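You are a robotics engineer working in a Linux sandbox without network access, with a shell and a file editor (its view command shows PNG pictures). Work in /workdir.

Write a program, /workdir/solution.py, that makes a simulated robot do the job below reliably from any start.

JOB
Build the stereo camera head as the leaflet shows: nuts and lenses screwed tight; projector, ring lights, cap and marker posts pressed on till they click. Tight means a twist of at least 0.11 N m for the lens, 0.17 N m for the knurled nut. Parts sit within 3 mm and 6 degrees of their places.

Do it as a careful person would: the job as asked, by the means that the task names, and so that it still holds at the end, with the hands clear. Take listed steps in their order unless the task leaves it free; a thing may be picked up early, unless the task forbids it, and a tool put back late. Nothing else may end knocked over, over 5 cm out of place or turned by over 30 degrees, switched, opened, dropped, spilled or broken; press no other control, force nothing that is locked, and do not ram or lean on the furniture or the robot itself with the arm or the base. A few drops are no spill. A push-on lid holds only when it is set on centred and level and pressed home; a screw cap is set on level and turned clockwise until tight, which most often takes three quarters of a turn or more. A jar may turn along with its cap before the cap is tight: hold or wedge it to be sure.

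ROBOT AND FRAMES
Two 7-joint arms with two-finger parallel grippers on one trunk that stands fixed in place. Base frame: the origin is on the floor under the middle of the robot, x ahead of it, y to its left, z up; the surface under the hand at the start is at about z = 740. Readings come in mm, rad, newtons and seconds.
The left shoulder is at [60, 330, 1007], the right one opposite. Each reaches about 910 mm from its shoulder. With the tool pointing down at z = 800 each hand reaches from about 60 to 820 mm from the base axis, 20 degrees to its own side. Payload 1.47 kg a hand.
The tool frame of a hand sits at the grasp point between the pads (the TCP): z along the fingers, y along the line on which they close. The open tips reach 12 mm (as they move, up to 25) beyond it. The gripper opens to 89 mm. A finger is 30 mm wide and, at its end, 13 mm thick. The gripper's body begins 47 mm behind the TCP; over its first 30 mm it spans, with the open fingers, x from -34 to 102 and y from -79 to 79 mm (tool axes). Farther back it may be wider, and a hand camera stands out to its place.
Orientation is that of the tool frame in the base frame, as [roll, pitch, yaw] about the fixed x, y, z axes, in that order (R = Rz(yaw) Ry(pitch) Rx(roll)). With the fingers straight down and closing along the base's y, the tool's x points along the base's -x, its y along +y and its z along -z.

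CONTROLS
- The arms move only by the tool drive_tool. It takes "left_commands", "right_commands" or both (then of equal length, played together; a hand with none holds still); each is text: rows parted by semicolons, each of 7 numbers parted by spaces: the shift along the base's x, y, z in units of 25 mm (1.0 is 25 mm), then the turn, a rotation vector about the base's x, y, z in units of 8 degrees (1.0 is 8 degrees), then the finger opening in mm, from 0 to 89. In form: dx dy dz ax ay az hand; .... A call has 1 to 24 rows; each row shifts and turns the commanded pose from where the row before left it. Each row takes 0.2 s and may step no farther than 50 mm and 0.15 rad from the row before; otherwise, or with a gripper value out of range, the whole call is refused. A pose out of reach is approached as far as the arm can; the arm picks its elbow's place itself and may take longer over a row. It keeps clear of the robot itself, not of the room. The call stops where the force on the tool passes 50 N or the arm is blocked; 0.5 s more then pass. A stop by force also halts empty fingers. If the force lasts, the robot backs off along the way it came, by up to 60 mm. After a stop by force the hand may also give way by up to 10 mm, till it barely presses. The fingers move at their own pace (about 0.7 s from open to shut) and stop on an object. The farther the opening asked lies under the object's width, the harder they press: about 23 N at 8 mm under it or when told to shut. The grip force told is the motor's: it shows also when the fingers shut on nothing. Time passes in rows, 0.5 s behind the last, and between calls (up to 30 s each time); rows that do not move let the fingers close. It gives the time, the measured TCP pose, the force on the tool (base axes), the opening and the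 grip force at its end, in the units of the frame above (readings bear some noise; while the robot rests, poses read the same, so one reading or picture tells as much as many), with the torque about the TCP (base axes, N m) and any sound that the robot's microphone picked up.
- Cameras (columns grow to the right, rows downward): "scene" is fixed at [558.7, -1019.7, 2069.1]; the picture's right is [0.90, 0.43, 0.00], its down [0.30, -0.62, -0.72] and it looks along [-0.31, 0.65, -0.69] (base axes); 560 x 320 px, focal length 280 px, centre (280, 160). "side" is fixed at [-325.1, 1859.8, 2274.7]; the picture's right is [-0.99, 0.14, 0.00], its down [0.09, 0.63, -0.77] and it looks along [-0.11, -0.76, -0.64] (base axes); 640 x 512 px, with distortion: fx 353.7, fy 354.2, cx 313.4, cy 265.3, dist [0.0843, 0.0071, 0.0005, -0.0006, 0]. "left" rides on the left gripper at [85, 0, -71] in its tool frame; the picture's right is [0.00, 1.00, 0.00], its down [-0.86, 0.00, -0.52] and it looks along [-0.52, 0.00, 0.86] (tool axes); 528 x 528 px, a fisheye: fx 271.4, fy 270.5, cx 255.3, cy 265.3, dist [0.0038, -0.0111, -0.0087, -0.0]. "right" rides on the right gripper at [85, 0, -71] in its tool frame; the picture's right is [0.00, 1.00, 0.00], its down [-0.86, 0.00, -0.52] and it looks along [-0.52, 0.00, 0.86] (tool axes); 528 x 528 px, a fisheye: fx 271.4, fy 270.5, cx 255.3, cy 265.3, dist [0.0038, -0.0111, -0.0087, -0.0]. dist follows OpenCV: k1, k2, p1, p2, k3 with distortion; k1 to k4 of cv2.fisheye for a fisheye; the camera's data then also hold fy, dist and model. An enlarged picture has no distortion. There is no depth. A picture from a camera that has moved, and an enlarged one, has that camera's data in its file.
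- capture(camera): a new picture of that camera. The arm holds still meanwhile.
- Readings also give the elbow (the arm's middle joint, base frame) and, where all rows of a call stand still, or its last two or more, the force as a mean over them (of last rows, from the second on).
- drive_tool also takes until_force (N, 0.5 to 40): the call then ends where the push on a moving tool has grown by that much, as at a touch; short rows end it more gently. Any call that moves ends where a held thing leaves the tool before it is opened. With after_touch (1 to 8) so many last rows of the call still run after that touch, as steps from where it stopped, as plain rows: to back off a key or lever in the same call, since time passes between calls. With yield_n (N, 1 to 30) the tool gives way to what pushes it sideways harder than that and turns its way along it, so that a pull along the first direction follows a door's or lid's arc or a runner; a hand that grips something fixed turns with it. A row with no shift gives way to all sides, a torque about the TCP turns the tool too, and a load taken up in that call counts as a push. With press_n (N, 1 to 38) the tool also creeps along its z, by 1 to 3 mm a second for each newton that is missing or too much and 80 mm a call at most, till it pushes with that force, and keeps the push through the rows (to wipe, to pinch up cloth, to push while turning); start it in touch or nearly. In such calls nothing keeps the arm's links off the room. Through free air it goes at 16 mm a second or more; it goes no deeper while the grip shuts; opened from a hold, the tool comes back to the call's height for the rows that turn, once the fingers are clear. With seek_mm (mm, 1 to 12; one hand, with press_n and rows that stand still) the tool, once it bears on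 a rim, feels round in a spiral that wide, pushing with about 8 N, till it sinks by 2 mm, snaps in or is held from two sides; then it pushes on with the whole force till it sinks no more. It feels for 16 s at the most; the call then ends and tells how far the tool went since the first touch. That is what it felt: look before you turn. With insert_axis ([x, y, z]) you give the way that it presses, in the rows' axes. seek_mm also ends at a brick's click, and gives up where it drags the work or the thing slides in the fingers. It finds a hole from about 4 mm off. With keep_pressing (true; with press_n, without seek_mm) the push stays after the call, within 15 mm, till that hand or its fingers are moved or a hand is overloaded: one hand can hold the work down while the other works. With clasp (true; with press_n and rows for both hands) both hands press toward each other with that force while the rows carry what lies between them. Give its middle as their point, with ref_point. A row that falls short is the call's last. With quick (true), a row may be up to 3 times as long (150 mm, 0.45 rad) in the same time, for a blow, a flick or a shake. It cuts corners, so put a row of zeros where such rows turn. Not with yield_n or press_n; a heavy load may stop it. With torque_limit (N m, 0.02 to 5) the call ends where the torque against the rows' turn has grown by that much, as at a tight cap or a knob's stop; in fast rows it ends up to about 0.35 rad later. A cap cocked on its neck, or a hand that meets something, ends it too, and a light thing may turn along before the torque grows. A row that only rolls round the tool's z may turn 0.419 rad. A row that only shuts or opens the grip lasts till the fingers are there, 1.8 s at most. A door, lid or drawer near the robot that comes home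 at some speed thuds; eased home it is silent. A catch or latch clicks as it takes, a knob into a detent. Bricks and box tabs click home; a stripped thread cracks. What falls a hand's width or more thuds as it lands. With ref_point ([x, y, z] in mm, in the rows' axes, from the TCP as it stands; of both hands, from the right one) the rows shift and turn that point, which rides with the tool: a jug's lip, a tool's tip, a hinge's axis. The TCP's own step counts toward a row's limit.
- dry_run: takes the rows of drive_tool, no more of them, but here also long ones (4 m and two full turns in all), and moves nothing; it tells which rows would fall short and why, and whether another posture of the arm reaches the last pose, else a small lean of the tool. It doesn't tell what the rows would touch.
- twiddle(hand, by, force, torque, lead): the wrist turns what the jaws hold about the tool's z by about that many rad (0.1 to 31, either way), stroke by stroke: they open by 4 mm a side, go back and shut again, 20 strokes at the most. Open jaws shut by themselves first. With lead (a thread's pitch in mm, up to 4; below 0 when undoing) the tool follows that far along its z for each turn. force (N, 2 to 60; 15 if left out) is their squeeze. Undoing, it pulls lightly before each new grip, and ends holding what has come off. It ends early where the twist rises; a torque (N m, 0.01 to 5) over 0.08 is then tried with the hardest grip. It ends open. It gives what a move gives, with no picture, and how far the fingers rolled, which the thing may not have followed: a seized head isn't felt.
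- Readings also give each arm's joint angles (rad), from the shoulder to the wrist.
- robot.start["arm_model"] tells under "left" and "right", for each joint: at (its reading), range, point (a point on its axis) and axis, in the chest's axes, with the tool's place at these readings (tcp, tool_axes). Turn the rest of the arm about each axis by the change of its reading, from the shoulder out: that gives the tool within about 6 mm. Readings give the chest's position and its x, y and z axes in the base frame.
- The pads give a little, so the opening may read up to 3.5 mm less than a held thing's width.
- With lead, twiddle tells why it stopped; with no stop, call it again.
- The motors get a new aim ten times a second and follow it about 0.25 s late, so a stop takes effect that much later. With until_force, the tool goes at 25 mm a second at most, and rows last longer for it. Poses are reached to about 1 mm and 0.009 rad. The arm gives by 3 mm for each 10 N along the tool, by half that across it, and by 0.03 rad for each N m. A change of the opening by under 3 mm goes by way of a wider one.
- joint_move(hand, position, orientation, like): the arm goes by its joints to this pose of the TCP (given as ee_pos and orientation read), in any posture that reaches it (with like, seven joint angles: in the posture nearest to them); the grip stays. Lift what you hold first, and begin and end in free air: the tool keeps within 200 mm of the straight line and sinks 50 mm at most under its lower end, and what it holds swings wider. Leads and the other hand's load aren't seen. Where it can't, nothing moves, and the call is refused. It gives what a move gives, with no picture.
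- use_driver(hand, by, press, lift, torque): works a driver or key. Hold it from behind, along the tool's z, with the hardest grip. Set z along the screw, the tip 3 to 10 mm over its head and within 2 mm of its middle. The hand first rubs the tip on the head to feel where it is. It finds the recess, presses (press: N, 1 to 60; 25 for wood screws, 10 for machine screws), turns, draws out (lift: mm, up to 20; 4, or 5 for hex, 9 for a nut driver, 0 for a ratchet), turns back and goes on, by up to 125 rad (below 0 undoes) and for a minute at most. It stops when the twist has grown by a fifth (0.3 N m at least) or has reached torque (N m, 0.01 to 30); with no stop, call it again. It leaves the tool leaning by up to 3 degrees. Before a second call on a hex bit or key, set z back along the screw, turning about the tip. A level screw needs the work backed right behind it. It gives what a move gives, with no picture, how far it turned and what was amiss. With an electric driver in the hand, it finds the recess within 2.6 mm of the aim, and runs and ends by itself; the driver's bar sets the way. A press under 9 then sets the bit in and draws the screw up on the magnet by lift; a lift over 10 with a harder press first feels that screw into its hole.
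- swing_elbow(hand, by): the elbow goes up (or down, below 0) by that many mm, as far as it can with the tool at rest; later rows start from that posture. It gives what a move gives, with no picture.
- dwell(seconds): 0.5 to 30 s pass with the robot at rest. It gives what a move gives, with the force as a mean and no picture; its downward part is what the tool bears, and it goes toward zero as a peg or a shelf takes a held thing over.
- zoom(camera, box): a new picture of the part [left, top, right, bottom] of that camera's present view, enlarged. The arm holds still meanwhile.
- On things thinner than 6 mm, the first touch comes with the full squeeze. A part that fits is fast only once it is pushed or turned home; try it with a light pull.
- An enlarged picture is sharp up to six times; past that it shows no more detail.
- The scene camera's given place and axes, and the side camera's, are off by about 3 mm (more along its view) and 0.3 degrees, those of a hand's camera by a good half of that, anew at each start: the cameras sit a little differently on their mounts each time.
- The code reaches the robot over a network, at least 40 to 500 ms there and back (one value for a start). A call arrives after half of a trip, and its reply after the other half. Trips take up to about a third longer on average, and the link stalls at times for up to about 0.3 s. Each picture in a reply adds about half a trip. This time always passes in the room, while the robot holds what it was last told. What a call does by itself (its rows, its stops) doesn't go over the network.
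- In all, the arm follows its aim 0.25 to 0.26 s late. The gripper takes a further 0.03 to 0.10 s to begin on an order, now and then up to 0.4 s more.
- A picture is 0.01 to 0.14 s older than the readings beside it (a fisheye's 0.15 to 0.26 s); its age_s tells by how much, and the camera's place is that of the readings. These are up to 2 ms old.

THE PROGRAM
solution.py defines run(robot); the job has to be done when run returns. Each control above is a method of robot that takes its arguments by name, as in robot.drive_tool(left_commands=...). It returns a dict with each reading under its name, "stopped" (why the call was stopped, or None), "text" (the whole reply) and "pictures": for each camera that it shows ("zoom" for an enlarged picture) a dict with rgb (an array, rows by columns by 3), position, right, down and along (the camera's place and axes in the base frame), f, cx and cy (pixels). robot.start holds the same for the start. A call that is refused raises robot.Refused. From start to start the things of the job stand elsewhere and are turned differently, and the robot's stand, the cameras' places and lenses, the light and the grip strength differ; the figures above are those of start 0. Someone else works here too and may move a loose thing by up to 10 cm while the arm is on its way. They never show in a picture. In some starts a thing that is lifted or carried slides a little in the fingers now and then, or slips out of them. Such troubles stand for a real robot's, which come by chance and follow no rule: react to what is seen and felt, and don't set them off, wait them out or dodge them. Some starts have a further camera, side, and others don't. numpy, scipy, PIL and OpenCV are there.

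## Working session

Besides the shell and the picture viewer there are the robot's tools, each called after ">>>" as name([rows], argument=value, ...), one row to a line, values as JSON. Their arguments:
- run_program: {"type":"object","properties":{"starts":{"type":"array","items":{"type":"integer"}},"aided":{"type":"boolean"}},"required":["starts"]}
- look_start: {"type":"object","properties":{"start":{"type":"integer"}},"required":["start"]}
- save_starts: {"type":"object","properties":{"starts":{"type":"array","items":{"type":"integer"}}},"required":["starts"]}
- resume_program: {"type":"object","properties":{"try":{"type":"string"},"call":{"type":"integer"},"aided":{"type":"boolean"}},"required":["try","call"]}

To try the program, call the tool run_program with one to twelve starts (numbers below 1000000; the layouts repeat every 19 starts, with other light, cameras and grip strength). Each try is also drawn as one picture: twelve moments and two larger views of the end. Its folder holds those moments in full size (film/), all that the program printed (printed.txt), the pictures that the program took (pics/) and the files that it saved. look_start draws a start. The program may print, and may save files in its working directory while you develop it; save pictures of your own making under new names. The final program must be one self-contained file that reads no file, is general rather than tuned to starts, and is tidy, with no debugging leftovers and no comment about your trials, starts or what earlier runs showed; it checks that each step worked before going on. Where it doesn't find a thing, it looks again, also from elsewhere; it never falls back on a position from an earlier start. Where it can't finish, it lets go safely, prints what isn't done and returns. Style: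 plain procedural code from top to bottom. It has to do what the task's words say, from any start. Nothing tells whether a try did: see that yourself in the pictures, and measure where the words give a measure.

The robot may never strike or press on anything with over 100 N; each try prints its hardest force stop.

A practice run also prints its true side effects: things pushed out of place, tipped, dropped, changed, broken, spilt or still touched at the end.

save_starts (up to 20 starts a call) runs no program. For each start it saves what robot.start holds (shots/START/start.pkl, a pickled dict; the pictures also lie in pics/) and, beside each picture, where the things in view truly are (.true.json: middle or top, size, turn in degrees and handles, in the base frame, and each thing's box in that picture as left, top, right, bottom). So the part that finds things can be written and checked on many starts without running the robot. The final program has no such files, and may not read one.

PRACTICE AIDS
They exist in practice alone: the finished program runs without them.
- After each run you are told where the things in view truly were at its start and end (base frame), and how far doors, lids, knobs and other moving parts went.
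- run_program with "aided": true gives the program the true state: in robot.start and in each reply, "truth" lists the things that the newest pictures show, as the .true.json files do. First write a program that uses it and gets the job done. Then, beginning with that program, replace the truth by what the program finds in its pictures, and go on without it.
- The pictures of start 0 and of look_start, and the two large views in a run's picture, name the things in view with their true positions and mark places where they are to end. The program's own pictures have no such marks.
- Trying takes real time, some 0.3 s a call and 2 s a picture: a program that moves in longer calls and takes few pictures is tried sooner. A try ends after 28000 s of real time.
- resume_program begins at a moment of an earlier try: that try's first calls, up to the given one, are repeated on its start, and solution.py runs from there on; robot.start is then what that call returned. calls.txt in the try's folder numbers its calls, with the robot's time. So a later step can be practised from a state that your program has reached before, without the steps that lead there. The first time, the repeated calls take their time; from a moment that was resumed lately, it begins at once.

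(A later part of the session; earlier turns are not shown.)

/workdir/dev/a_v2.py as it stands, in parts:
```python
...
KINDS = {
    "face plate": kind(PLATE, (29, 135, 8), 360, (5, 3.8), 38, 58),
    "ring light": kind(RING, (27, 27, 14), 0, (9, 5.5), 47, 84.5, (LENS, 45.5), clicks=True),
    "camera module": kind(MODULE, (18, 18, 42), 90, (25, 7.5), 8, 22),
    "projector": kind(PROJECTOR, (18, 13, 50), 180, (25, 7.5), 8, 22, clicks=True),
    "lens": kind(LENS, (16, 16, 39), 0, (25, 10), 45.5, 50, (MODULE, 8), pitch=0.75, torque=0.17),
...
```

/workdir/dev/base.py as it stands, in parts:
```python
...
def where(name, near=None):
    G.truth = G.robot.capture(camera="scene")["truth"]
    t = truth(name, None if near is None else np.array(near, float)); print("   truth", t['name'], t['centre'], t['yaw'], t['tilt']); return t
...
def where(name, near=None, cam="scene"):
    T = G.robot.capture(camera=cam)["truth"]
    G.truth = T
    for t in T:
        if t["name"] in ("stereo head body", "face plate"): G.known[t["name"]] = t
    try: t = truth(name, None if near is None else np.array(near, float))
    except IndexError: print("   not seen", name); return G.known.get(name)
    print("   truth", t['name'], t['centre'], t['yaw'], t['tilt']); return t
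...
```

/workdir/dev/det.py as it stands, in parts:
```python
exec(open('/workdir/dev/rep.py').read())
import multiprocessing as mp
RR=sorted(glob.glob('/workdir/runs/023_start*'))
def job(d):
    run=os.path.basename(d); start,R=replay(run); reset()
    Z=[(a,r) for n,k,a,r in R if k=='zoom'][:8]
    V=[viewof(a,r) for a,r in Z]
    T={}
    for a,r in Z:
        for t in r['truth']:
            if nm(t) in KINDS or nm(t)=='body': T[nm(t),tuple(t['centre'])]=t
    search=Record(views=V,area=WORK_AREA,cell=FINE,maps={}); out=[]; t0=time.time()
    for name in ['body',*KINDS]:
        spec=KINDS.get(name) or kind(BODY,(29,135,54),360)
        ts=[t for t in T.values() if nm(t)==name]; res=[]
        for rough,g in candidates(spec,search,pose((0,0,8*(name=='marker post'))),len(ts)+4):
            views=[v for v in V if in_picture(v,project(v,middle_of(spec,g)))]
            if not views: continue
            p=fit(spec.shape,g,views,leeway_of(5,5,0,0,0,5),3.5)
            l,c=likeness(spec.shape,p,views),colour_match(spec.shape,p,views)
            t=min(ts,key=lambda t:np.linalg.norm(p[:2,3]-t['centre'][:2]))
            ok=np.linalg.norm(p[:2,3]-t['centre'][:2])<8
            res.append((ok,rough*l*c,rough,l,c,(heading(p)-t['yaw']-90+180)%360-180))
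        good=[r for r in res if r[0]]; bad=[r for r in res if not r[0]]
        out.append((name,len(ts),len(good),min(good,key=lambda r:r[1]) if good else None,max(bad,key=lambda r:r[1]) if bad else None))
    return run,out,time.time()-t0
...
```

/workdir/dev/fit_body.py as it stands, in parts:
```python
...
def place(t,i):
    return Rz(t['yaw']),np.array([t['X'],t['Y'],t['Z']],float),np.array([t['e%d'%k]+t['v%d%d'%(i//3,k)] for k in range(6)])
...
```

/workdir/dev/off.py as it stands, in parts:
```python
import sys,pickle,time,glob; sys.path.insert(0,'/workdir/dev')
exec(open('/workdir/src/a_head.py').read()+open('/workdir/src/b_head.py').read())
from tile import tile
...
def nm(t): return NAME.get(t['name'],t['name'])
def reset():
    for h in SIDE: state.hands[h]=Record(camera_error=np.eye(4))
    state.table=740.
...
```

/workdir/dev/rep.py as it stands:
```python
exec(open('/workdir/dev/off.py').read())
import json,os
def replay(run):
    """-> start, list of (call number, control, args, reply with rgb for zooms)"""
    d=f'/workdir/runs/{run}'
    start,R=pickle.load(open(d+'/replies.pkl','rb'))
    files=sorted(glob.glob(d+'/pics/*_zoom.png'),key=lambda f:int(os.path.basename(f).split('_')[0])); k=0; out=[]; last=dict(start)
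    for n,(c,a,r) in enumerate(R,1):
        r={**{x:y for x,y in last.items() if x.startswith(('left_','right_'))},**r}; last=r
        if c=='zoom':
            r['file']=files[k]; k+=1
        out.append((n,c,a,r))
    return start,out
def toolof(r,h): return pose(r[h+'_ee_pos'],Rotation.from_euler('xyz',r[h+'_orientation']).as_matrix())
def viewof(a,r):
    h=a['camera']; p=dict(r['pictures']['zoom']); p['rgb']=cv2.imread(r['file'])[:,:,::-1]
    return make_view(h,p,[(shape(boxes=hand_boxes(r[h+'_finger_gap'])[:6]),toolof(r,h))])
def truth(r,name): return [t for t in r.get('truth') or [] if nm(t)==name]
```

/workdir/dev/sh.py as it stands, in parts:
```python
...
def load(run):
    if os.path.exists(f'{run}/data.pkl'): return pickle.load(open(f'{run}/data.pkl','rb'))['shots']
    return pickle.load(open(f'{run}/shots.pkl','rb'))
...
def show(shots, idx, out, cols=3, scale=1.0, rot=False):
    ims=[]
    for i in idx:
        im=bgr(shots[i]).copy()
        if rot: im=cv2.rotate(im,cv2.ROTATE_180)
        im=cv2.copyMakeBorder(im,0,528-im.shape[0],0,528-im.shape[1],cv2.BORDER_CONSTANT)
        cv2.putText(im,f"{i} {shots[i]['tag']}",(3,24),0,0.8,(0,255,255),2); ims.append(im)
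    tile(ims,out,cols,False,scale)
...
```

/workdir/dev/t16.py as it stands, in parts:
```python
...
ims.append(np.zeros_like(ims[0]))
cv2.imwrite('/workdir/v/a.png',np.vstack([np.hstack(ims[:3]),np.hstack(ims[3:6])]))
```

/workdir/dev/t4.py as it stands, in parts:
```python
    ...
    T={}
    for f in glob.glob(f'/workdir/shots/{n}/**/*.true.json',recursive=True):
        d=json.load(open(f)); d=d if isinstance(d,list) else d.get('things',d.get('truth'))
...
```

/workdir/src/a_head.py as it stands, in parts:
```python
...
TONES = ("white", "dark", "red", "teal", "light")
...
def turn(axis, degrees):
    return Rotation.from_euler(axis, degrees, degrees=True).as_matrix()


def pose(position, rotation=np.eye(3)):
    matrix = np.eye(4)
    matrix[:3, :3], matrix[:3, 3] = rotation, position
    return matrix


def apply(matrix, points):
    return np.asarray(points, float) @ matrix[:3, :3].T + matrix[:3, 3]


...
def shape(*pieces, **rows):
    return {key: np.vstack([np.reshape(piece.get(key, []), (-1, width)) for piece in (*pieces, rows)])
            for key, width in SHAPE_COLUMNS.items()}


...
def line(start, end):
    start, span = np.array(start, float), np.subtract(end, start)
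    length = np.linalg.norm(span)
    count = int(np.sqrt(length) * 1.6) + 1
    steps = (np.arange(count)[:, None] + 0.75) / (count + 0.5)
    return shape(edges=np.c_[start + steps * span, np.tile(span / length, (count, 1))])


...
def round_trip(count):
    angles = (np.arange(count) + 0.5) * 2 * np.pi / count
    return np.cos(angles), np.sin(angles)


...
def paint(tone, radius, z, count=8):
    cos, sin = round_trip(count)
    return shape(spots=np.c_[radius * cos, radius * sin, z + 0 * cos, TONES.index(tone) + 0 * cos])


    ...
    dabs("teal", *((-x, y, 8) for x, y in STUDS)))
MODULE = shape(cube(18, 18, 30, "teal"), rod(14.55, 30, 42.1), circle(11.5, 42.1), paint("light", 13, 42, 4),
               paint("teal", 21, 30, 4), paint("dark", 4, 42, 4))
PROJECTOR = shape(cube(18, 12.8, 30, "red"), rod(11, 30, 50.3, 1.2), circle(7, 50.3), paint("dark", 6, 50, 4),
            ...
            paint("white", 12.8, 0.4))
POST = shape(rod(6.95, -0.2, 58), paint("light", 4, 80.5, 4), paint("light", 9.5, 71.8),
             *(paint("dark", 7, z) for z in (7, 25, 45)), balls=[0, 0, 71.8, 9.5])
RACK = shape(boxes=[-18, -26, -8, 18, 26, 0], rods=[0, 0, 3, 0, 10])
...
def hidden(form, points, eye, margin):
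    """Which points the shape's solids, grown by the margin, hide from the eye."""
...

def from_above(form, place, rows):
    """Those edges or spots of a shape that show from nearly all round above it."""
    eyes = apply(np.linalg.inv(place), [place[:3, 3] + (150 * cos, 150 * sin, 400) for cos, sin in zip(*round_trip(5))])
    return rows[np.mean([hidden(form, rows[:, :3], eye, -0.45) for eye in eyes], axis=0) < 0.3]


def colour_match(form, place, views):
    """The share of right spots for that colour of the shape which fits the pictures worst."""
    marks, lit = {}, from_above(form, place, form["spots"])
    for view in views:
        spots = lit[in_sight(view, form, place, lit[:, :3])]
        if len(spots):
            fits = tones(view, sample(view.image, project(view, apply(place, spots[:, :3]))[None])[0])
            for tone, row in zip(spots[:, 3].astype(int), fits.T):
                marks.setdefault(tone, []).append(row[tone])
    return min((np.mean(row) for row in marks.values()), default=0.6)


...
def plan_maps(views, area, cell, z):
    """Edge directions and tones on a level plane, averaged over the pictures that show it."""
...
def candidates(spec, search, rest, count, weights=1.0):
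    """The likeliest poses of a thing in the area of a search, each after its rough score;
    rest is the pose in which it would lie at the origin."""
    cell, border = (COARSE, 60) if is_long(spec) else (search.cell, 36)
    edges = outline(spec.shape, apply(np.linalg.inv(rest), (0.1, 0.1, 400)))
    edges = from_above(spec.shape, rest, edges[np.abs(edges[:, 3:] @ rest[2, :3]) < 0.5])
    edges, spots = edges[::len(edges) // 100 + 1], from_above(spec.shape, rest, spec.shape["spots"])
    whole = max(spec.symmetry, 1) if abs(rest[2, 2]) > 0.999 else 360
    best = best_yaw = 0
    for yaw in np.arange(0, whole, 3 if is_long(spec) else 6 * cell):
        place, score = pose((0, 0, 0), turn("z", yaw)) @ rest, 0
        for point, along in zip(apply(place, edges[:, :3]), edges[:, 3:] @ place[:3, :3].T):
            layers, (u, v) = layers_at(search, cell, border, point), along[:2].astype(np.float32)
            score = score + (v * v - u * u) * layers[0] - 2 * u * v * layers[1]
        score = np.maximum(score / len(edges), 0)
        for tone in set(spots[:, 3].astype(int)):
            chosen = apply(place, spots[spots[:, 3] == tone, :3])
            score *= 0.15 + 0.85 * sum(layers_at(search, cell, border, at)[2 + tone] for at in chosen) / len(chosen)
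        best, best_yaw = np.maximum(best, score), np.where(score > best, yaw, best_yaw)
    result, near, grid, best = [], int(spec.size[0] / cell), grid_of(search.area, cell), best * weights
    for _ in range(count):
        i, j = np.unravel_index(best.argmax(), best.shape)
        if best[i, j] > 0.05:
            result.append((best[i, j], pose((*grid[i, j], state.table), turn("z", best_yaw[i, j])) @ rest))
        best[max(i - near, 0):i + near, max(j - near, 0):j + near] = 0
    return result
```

```bash
cd /workdir; python3 - <<'EOF'
p='/workdir/src/a_head.py'; s=open(p).read()
i=s.index('def from_above('); j=s.index('def colour_match(')
s=s[:i]+'''def share_hidden(form, place, rows):
    """For edges or spots of a shape, the share of the directions above it from which they don't show."""
    eyes = [place[:3, 3] + (150 * cos, 150 * sin, 400) for cos, sin in zip(*round_trip(5))]
    return np.mean([hidden(form, rows[:, :3], eye, -0.45) for eye in apply(np.linalg.inv(place), eyes)], axis=0)


def telling_spots(form, place):
    """The spots that face the light from above, and the dark ones on the flanks."""
    spots = form["spots"]
    return spots[share_hidden(form, place, spots) < np.where(spots[:, 3] == TONES.index("dark"), 0.5, 0.3)]


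'''+s[j:]
s=s.replace('''from_above(form, place, form["spots"])''','''telling_spots(form, place)''')
s=s.replace('''    edges = from_above(spec.shape, rest, edges[np.abs(edges[:, 3:] @ rest[2, :3]) < 0.5])
    edges, spots = edges[::len(edges) // 100 + 1], from_above(spec.shape, rest, spec.shape["spots"])
''','''    edges = edges[(np.abs(edges[:, 3:] @ rest[2, :3]) < 0.5) & (share_hidden(spec.shape, rest, edges) < 0.3)]
    edges, spots = edges[::len(edges) // 100 + 1], telling_spots(spec.shape, rest)
''')
s=s.replace('''paint("light", 13, 42, 4),
               paint("teal", 21, 30, 4), paint("dark", 4, 42, 4))''','''paint("light", 13, 42, 4),
               paint("teal", 21, 30, 4))''')
open(p,'w').write(s)
EOF
export OMP_NUM_THREADS=1 OPENBLAS_NUM_THREADS=1; time python3 dev/det.py
```

```text
[35, 35, 36, 36, 35, 36, 35, 34, 36, 33, 28, 30]
body miss [] worst true ['0.26(r0.52 l0.49 c1.00)', '0.27(r0.47 l0.56 c1.00)'] best false ['0.12(r0.31 l0.41 c0.91)', '0.09(r0.28 l0.37 c0.91)'] [0, 0, 0, 0, 0, 0, 0, 0, 0, 0, 0, 0]
face plate miss [] worst true ['0.23(r0.48 l0.62 c0.76)', '0.32(r0.64 l0.61 c0.81)'] best false ['0.07(r0.28 l0.39 c0.61)', '0.06(r0.26 l0.46 c0.52)'] [0, 1, 0, 0, 0, 0, 0, 0, 0, 0, 179, 0]
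ring light miss [] worst true ['0.28(r0.60 l0.62 c0.77)', '0.35(r0.69 l0.59 c0.86)'] best false ['0.07(r0.24 l0.33 c0.92)', '0.07(r0.24 l0.31 c0.96)'] 
camera module miss [] worst true ['0.19(r0.52 l0.66 c0.55)', '0.29(r0.56 l0.73 c0.71)'] best false ['0.06(r0.26 l0.31 c0.75)', '0.04(r0.20 l0.31 c0.63)'] 
projector miss [] worst true ['0.22(r0.43 l0.51 c1.00)', '0.32(r0.47 l0.69 c1.00)'] best false ['0.03(r0.22 l0.28 c0.46)', '0.01(r0.09 l0.25 c0.46)'] 
lens miss [] worst true ['0.27(r0.54 l0.54 c0.91)', '0.31(r0.54 l0.62 c0.92)'] best false ['0.27(r0.69 l0.47 c0.84)', '0.20(r0.59 l0.45 c0.76)'] 
marker post miss [] worst true ['0.09(r0.24 l0.48 c0.83)', '0.14(r0.37 l0.56 c0.69)'] best false ['0.07(r0.35 l0.39 c0.55)', '0.07(r0.35 l0.28 c0.72)'] 
cap miss [] worst true ['0.24(r0.61 l0.47 c0.86)', '0.26(r0.72 l0.39 c0.92)'] best false ['0.19(r0.41 l0.49 c0.92)', '0.16(r0.35 l0.48 c0.94)'] 
nut miss [] worst true ['0.25(r0.54 l0.53 c0.86)', '0.41(r0.74 l0.55 c1.00)'] best false ['0.30(r0.52 l0.58 c0.99)', '0.24(r0.53 l0.46 c1.00)'] 
real	3m29.106s
user	6m35.396s
sys	0m5.493s
```

```bash
cd /workdir; python3 - <<'EOF'
p='/workdir/dev/det.py'; s=open(p).read()
s=s.replace("""            res.append((ok,""","""            if not ok and any(np.linalg.norm(p[:2,3]-o['centre'][:2])<(14 if o['size'][0]<100 else 0) and ['body',*KINDS].index(nm(o))<['body',*KINDS].index(name) for o in T.values()): continue
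            if not ok and name!='body' and any(abs(p[0,3]-o['centre'][0])<30 and abs(p[1,3]-o['centre'][1])<135 for o in T.values() if nm(o)=='body'): continue
            if (ok and rough*l*c<0.2) or (not ok and rough*l*c>0.15): print(run,name,ok,p[:2,3].round(),round(rough*l*c,2),round(rough,2),round(l,2),round(c,2),len(views))
            res.append((ok,""")
open(p,'w').write(s)
EOF
export OMP_NUM_THREADS=1 OPENBLAS_NUM_THREADS=1; time python3 dev/det.py; grep -n "POST = " -A2 dev/a_v2.py
```

```text
023_start114 marker post True [462. -69.] 0.19 0.45 0.51 0.83 2
023_start117 marker post True [458.  37.] 0.13 0.29 0.53 0.85 2
023_start117 marker post True [458.  97.] 0.14 0.29 0.63 0.8 3
023_start117 marker post True [459. -24.] 0.09 0.24 0.48 0.83 2
023_start121 nut False [446. 187.] 0.24 0.53 0.46 1.0 3
023_start121 nut False [381. 144.] 0.15 0.47 0.33 1.0 2
023_start124 nut False [ 849. -220.] 0.3 0.52 0.58 0.99 1
023_start130 cap False [ 839. -189.] 0.16 0.35 0.48 0.94 2
023_start116 cap False [ 745. -195.] 0.15 0.44 0.42 0.83 1
023_start116 cap False [ 744. -221.] 0.15 0.36 0.43 1.0 3
023_start116 nut False [ 381. -165.] 0.15 0.51 0.3 1.0 1
023_start116 nut False [ 448. -222.] 0.2 0.47 0.44 0.97 3
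023_start119 marker post True [358.  30.] 0.18 0.37 0.64 0.76 2
023_start119 marker post True [357.  90.] 0.14 0.37 0.56 0.69 2
023_start119 nut False [626. 237.] 0.2 0.54 0.45 0.84 2
023_start119 nut False [445. 189.] 0.22 0.5 0.44 1.0 3
023_start126 marker post True [408.  99.] 0.19 0.39 0.57 0.84 2
023_start132 camera module True [650. 153.] 0.19 0.52 0.66 0.55 3
023_start132 cap False [ 719. -229.] 0.19 0.41 0.49 0.92 3
023_start132 nut False [ 741. -259.] 0.24 0.52 0.57 0.8 2
023_start132 nut False [ 384. -165.] 0.18 0.52 0.34 1.0 2
[37, 36, 35, 37, 36, 35, 37, 36, 33, 30, 30, 30]
body miss [] worst true ['0.26(r0.52 l0.49 c1.00)', '0.27(r0.47 l0.56 c1.00)'] best false ['0.12(r0.31 l0.41 c0.91)', '0.09(r0.28 l0.37 c0.91)'] [0, 0, 0, 0, 0, 0, 0, 0, 0, 0, 0, 0]
face plate miss [] worst true ['0.23(r0.48 l0.62 c0.76)', '0.32(r0.64 l0.61 c0.81)'] best false ['0.07(r0.28 l0.39 c0.61)', '0.06(r0.26 l0.46 c0.52)'] [0, 1, 0, 0, 0, 0, 0, 0, 0, 0, 179, 0]
ring light miss [] worst true ['0.28(r0.60 l0.62 c0.77)', '0.35(r0.69 l0.59 c0.86)'] best false ['0.07(r0.24 l0.33 c0.92)', '0.07(r0.24 l0.31 c0.96)'] 
camera module miss [] worst true ['0.19(r0.52 l0.66 c0.55)', '0.29(r0.56 l0.73 c0.71)'] best false ['0.06(r0.26 l0.31 c0.75)', '0.04(r0.20 l0.31 c0.63)'] 
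projector miss [] worst true ['0.22(r0.43 l0.51 c1.00)', '0.32(r0.47 l0.69 c1.00)'] best false ['0.03(r0.22 l0.28 c0.46)', '0.01(r0.09 l0.25 c0.46)'] 
lens miss [] worst true ['0.27(r0.54 l0.54 c0.91)', '0.31(r0.54 l0.62 c0.92)'] best false ['0.13(r0.50 l0.42 c0.61)', '0.09(r0.39 l0.32 c0.69)'] 
marker post miss [] worst true ['0.09(r0.24 l0.48 c0.83)', '0.14(r0.37 l0.56 c0.69)'] best false ['0.07(r0.35 l0.39 c0.55)', '0.07(r0.35 l0.28 c0.72)'] 
cap miss [] worst true ['0.24(r0.61 l0.47 c0.86)', '0.26(r0.72 l0.39 c0.92)'] best false ['0.19(r0.41 l0.49 c0.92)', '0.16(r0.35 l0.48 c0.94)'] 
nut miss [] worst true ['0.25(r0.54 l0.53 c0.86)', '0.41(r0.74 l0.55 c1.00)'] best false ['0.30(r0.52 l0.58 c0.99)', '0.24(r0.53 l0.46 c1.00)'] 
175:POST = shape(rod(6.95, -0.2, 58), paint("light", 4, 80.5, 4), paint("dark", 7, 25), paint("dark", 7, 45),
176-             balls=[0, 0, 71.8, 9.5])
177-RACK = shape(boxes=[-18, -26, -8, 18, 26, 0], rods=[0, 0, 3, 0, 10])
real	3m30.498s
user	6m36.275s
sys	0m5.544s
```

```bash
cd /workdir; python3 - <<'EOF'
p='/workdir/src/a_head.py'; s=open(p).read()
s=s.replace('''paint("light", 9.5, 71.8),
             *(paint("dark", 7, z) for z in (7, 25, 45)), balls=[0, 0, 71.8, 9.5])''','''paint("light", 9.1, 71.8),
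             paint("dark", 7, 25), paint("dark", 7, 45), balls=[0, 0, 71.8, 9.5])''')
open(p,'w').write(s)
EOF
cat > dev/z3.py <<'EOF'
exec(open('/workdir/dev/rep.py').read())
ims=[]
for run in ['023_start132','023_start124']:
    start,R=replay(run)
    Z=[r for n,k,a,r in R if k=='zoom'][:8]
    for i in (4,6,7): ims.append(cv2.imread(Z[i]['file']))
    print({t['name']:(t['centre'],t['size'],t['tilt']) for r in Z+[start] for t in r['truth'] if nm(t) not in KINDS})
cv2.imwrite('/workdir/v/a.png',np.vstack([np.hstack([cv2.resize(i,(440,440)) for i in ims[k:k+3]]) for k in (0,3)]))
EOF
python3 dev/z3.py
```

```text
{'stereo head body': ([495.0, -110.0, 767.0], [270.0, 122.0, 54.0], 0), 'leaflet': ([802.0, -150.0, 873.0], [420.0, 193.0, 265.0], 0)}
{'stereo head body': ([445.0, -10.0, 767.0], [270.0, 122.0, 54.0], 0), 'leaflet': ([802.0, -61.0, 873.0], [420.0, 193.0, 265.0], 0)}
```

View /workdir/v/a.png

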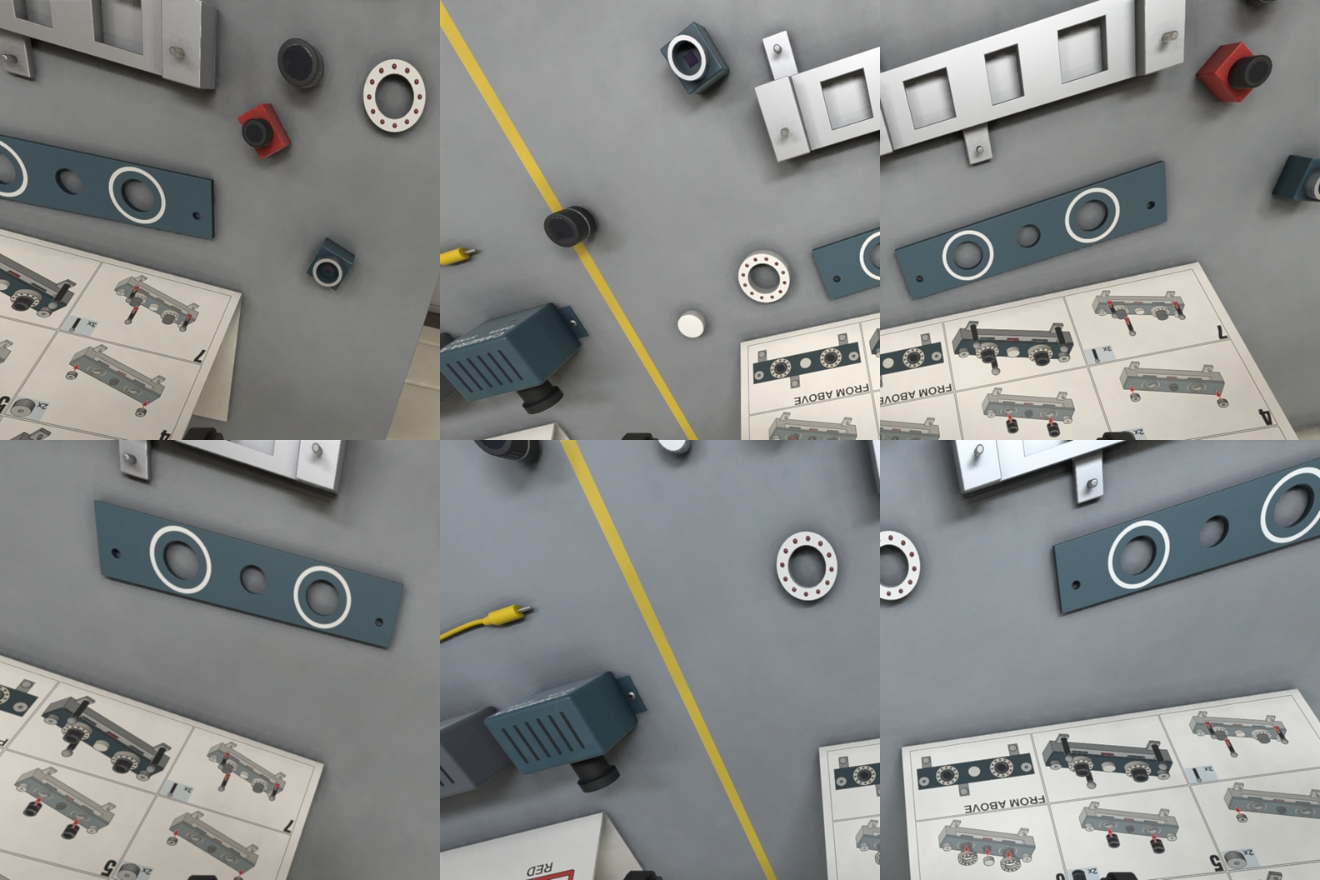

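```bash
cd /workdir; cat > dev/z4.py <<'EOF'
exec(open('/workdir/dev/rep.py').read())
L=pickle.load(open('/workdir/dev/layouts.pkl','rb'))
for k in L:
    b=[t for t in L[k] if nm(t)=='body'][0]
    o=[t for t in L[k] if nm(t) not in KINDS and nm(t)!='body']
    lf=[t for t in o if t['name']=='leaflet'][0]
    near=[(nm(t),round(lf['centre'][0]-96-t['centre'][0])) for t in L[k] if nm(t) in KINDS and abs(t['centre'][1]-lf['centre'][1])<260 and lf['centre'][0]-96-t['centre'][0]<100]
    print(k,b['centre'][:2],[(t['name'],t['centre'],t['size'],t['yaw']) for t in o],near)
EOF
python3 dev/z4.py
```

```text
Traceback (most recent call last):
  File "/workdir/dev/z4.py", line 6, in <module>
    lf=[t for t in o if t['name']=='leaflet'][0]
       ~~~~~~~~~~~~~~~~~~~~~~~~~~~~~~~~~~~~~~^^^
IndexError: list index out of range
```

```bash
cd /workdir; ls shots | head -30; cat > dev/z4.py <<'EOF'
exec(open('/workdir/dev/rep.py').read())
L=pickle.load(open('/workdir/dev/layouts.pkl','rb'))
for d in sorted(glob.glob('/workdir/shots/*'),key=lambda d:int(os.path.basename(d).replace('start','')) if os.path.basename(d).replace('start','').isdigit() else 0):
    T={}
    for f in glob.glob(d+'/**/*.true.json',recursive=True):
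        j=json.load(open(f)); j=j if isinstance(j,list) else j.get('things',j)
        for t in j: T[t['name'],tuple(t['centre'])]=t
    T=list(T.values())
    b=[t for t in T if nm(t)=='body'][0]
    o=[t for t in T if nm(t) not in KINDS and nm(t)!='body']
    lf=[t for t in o if t['name']=='leaflet']
    near=lf and [(nm(t)[:4],round(lf[0]['centre'][0]-96-t['centre'][0])) for t in T if nm(t) in KINDS and abs(t['centre'][1]-lf[0]['centre'][1])<260 and lf[0]['centre'][0]-96-t['centre'][0]<100]
    print(os.path.basename(d),b['centre'][:2],[(t['name'],t['centre'],t['size'],t['yaw']) for t in o],near)
EOF
python3 dev/z4.py
```

```text
0
1
10
11
12
13
14
15
16
17
18
2
3
4
5
6
7
8
9
0 [595.0, -10.0] [] []
1 [545.0, -10.0] [] []
2 [495.0, -110.0] [] []
3 [595.0, 40.0] [] []
4 [445.0, 90.0] [('leaflet', [827.0, 46.0, 873.0], [420.0, 193.0, 265.0], -90.0)] [('ring', 58)]
5 [495.0, 90.0] [] []
6 [495.0, -10.0] [] []
7 [495.0, 90.0] [('yellow plug', [522.0, -408.0, 746.0], [12.0, 12.0, 52.0], 0.0)] []
8 [545.0, 40.0] [('red plug', [395.0, -468.0, 747.0], [16.0, 14.0, 51.0], 0.0)] []
9 [545.0, 40.0] [('yellow plug', [572.0, -458.0, 746.0], [12.0, 12.0, 52.0], 0.0)] []
10 [445.0, -10.0] [('leaflet', [802.0, -61.0, 873.0], [420.0, 193.0, 265.0], -96.0)] []
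11 [495.0, 40.0] [('yellow plug', [522.0, -458.0, 746.0], [12.0, 12.0, 52.0], 0.0)] []
12 [545.0, 40.0] [] []
13 [545.0, 40.0] [('red plug', [395.0, -468.0, 747.0], [16.0, 14.0, 51.0], 0.0)] []
14 [545.0, -10.0] [] []
15 [545.0, 40.0] [('red plug', [395.0, -468.0, 747.0], [16.0, 14.0, 51.0], 0.0)] []
16 [595.0, -10.0] [] []
17 [595.0, 40.0] [] []
18 [495.0, -110.0] [] []
```

```bash
cd /workdir; cat > dev/z4.py <<'EOF'
exec(open('/workdir/dev/rep.py').read())
seen={}
for d in sorted(glob.glob('/workdir/runs/*_start*')):
    n=int(d.split('start')[-1])
    if not os.path.exists(d+'/replies.pkl') or n%19 in seen: continue
    start,R=pickle.load(open(d+'/replies.pkl','rb'))
    if not start.get('truth'): continue
    T={}
    for r in [start]+[r for c,a,r in R if c=='zoom'][:8]:
        for t in r.get('truth') or []: T[t['name'],tuple(t['centre'])]=t
    T=list(T.values())
    b=[t for t in T if nm(t)=='body']
    if not b: continue
    b=b[0]
    o=[t for t in T if nm(t) not in KINDS and nm(t)!='body']
    lf=[t for t in o if t['name']=='leaflet']
    near=lf and [(nm(t)[:4],round(lf[0]['centre'][0]-96-t['centre'][0])) for t in T if nm(t) in KINDS and abs(t['centre'][1]-lf[0]['centre'][1])<260 and lf[0]['centre'][0]-96-t['centre'][0]<100]
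    seen[n%19]=1
    print(n%19,os.path.basename(d),b['centre'][:2],[(t['name'],(np.subtract(t['centre'],b['centre'])[:2]).tolist(),t['yaw']) for t in o],near)
EOF
python3 dev/z4.py
```

```text
17 021_start17 [595.0, 40.0] [] []
4 021_start4 [445.0, 90.0] [('leaflet', [382.0, -44.0], -90.0), ('red plug', [-150.0, -508.0], 0.0), ('yellow plug', [27.0, -498.0], 0.0)] [('ring', 58)]
0 023_start114 [595.0, -10.0] [] []
1 023_start115 [545.0, -10.0] [('leaflet', [320.0, -73.0], -88.0)] [('face', 73), ('ring', 73)]
2 023_start116 [495.0, -110.0] [('leaflet', [333.0, -5.0], -92.0)] [('proj', 89), ('ring', 75), ('nut', 76)]
3 023_start117 [595.0, 40.0] [] []
5 023_start119 [495.0, 90.0] [('leaflet', [354.0, -100.0], -82.0), ('red plug', [-150.0, -508.0], 0.0), ('yellow plug', [27.0, -498.0], 0.0)] []
7 023_start121 [495.0, 90.0] [('red plug', [-150.0, -508.0], 0.0), ('yellow plug', [27.0, -498.0], 0.0)] []
8 023_start122 [545.0, 40.0] [('red plug', [-150.0, -508.0], 0.0)] []
10 023_start124 [445.0, -10.0] [('leaflet', [357.0, -51.0], -96.0)] []
12 023_start126 [545.0, 40.0] [('red plug', [-150.0, -508.0], 0.0)] []
16 023_start130 [595.0, -10.0] [] []
18 023_start132 [495.0, -110.0] [('leaflet', [307.0, -40.0], -92.0)] [('face', 69), ('cap', 45), ('ring', 77)]
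```

```bash
cd /workdir; cat > dev/z5.py <<'EOF'
exec(open('/workdir/dev/rep.py').read())
ims=[]
for d in sorted(glob.glob('/workdir/runs/023_start*')):
    start,R=replay(os.path.basename(d)); reset()
    Z=[(a,r) for n,k,a,r in R if k=='zoom'][:8]
    V=[viewof(a,r) for a,r in Z]
    area=(200,1000,-760,760)
    M=plan_maps(V,area,2.0,740.)
    w=M[2]
    im=np.dstack([w*255]*3).astype(np.uint8)
    patch=(cv2.blur(w,(9,9))>0.4).astype(np.uint8)
    patch=cv2.morphologyEx(patch,cv2.MORPH_CLOSE,np.ones((9,9)))
    n,lab,st,_=cv2.connectedComponentsWithStats(patch)
    im[...,2]=np.maximum(im[...,2],patch*120)
    lf=[t for a,r in Z for t in r['truth'] if t['name']=='leaflet']
    if lf:
        t=lf[0]; P=pose(t['centre'],turn('z',t['yaw']+90)); q=apply(P,[(-96,-210,0),(-96,210,0)])
        q=((q[:,:2]-(200,-760))/2).astype(int)[:,::-1]; cv2.line(im,tuple(map(int,q[0])),tuple(map(int,q[1])),(0,255,0),1)
    ims.append(cv2.resize(im,None,fx=.55,fy=.55,interpolation=cv2.INTER_AREA))
cv2.imwrite('/workdir/v/a.png',np.vstack([np.hstack(ims[k:k+3]) for k in (0,3,6,9)]))
EOF
python3 dev/z5.py
```

```text
(no output)
```

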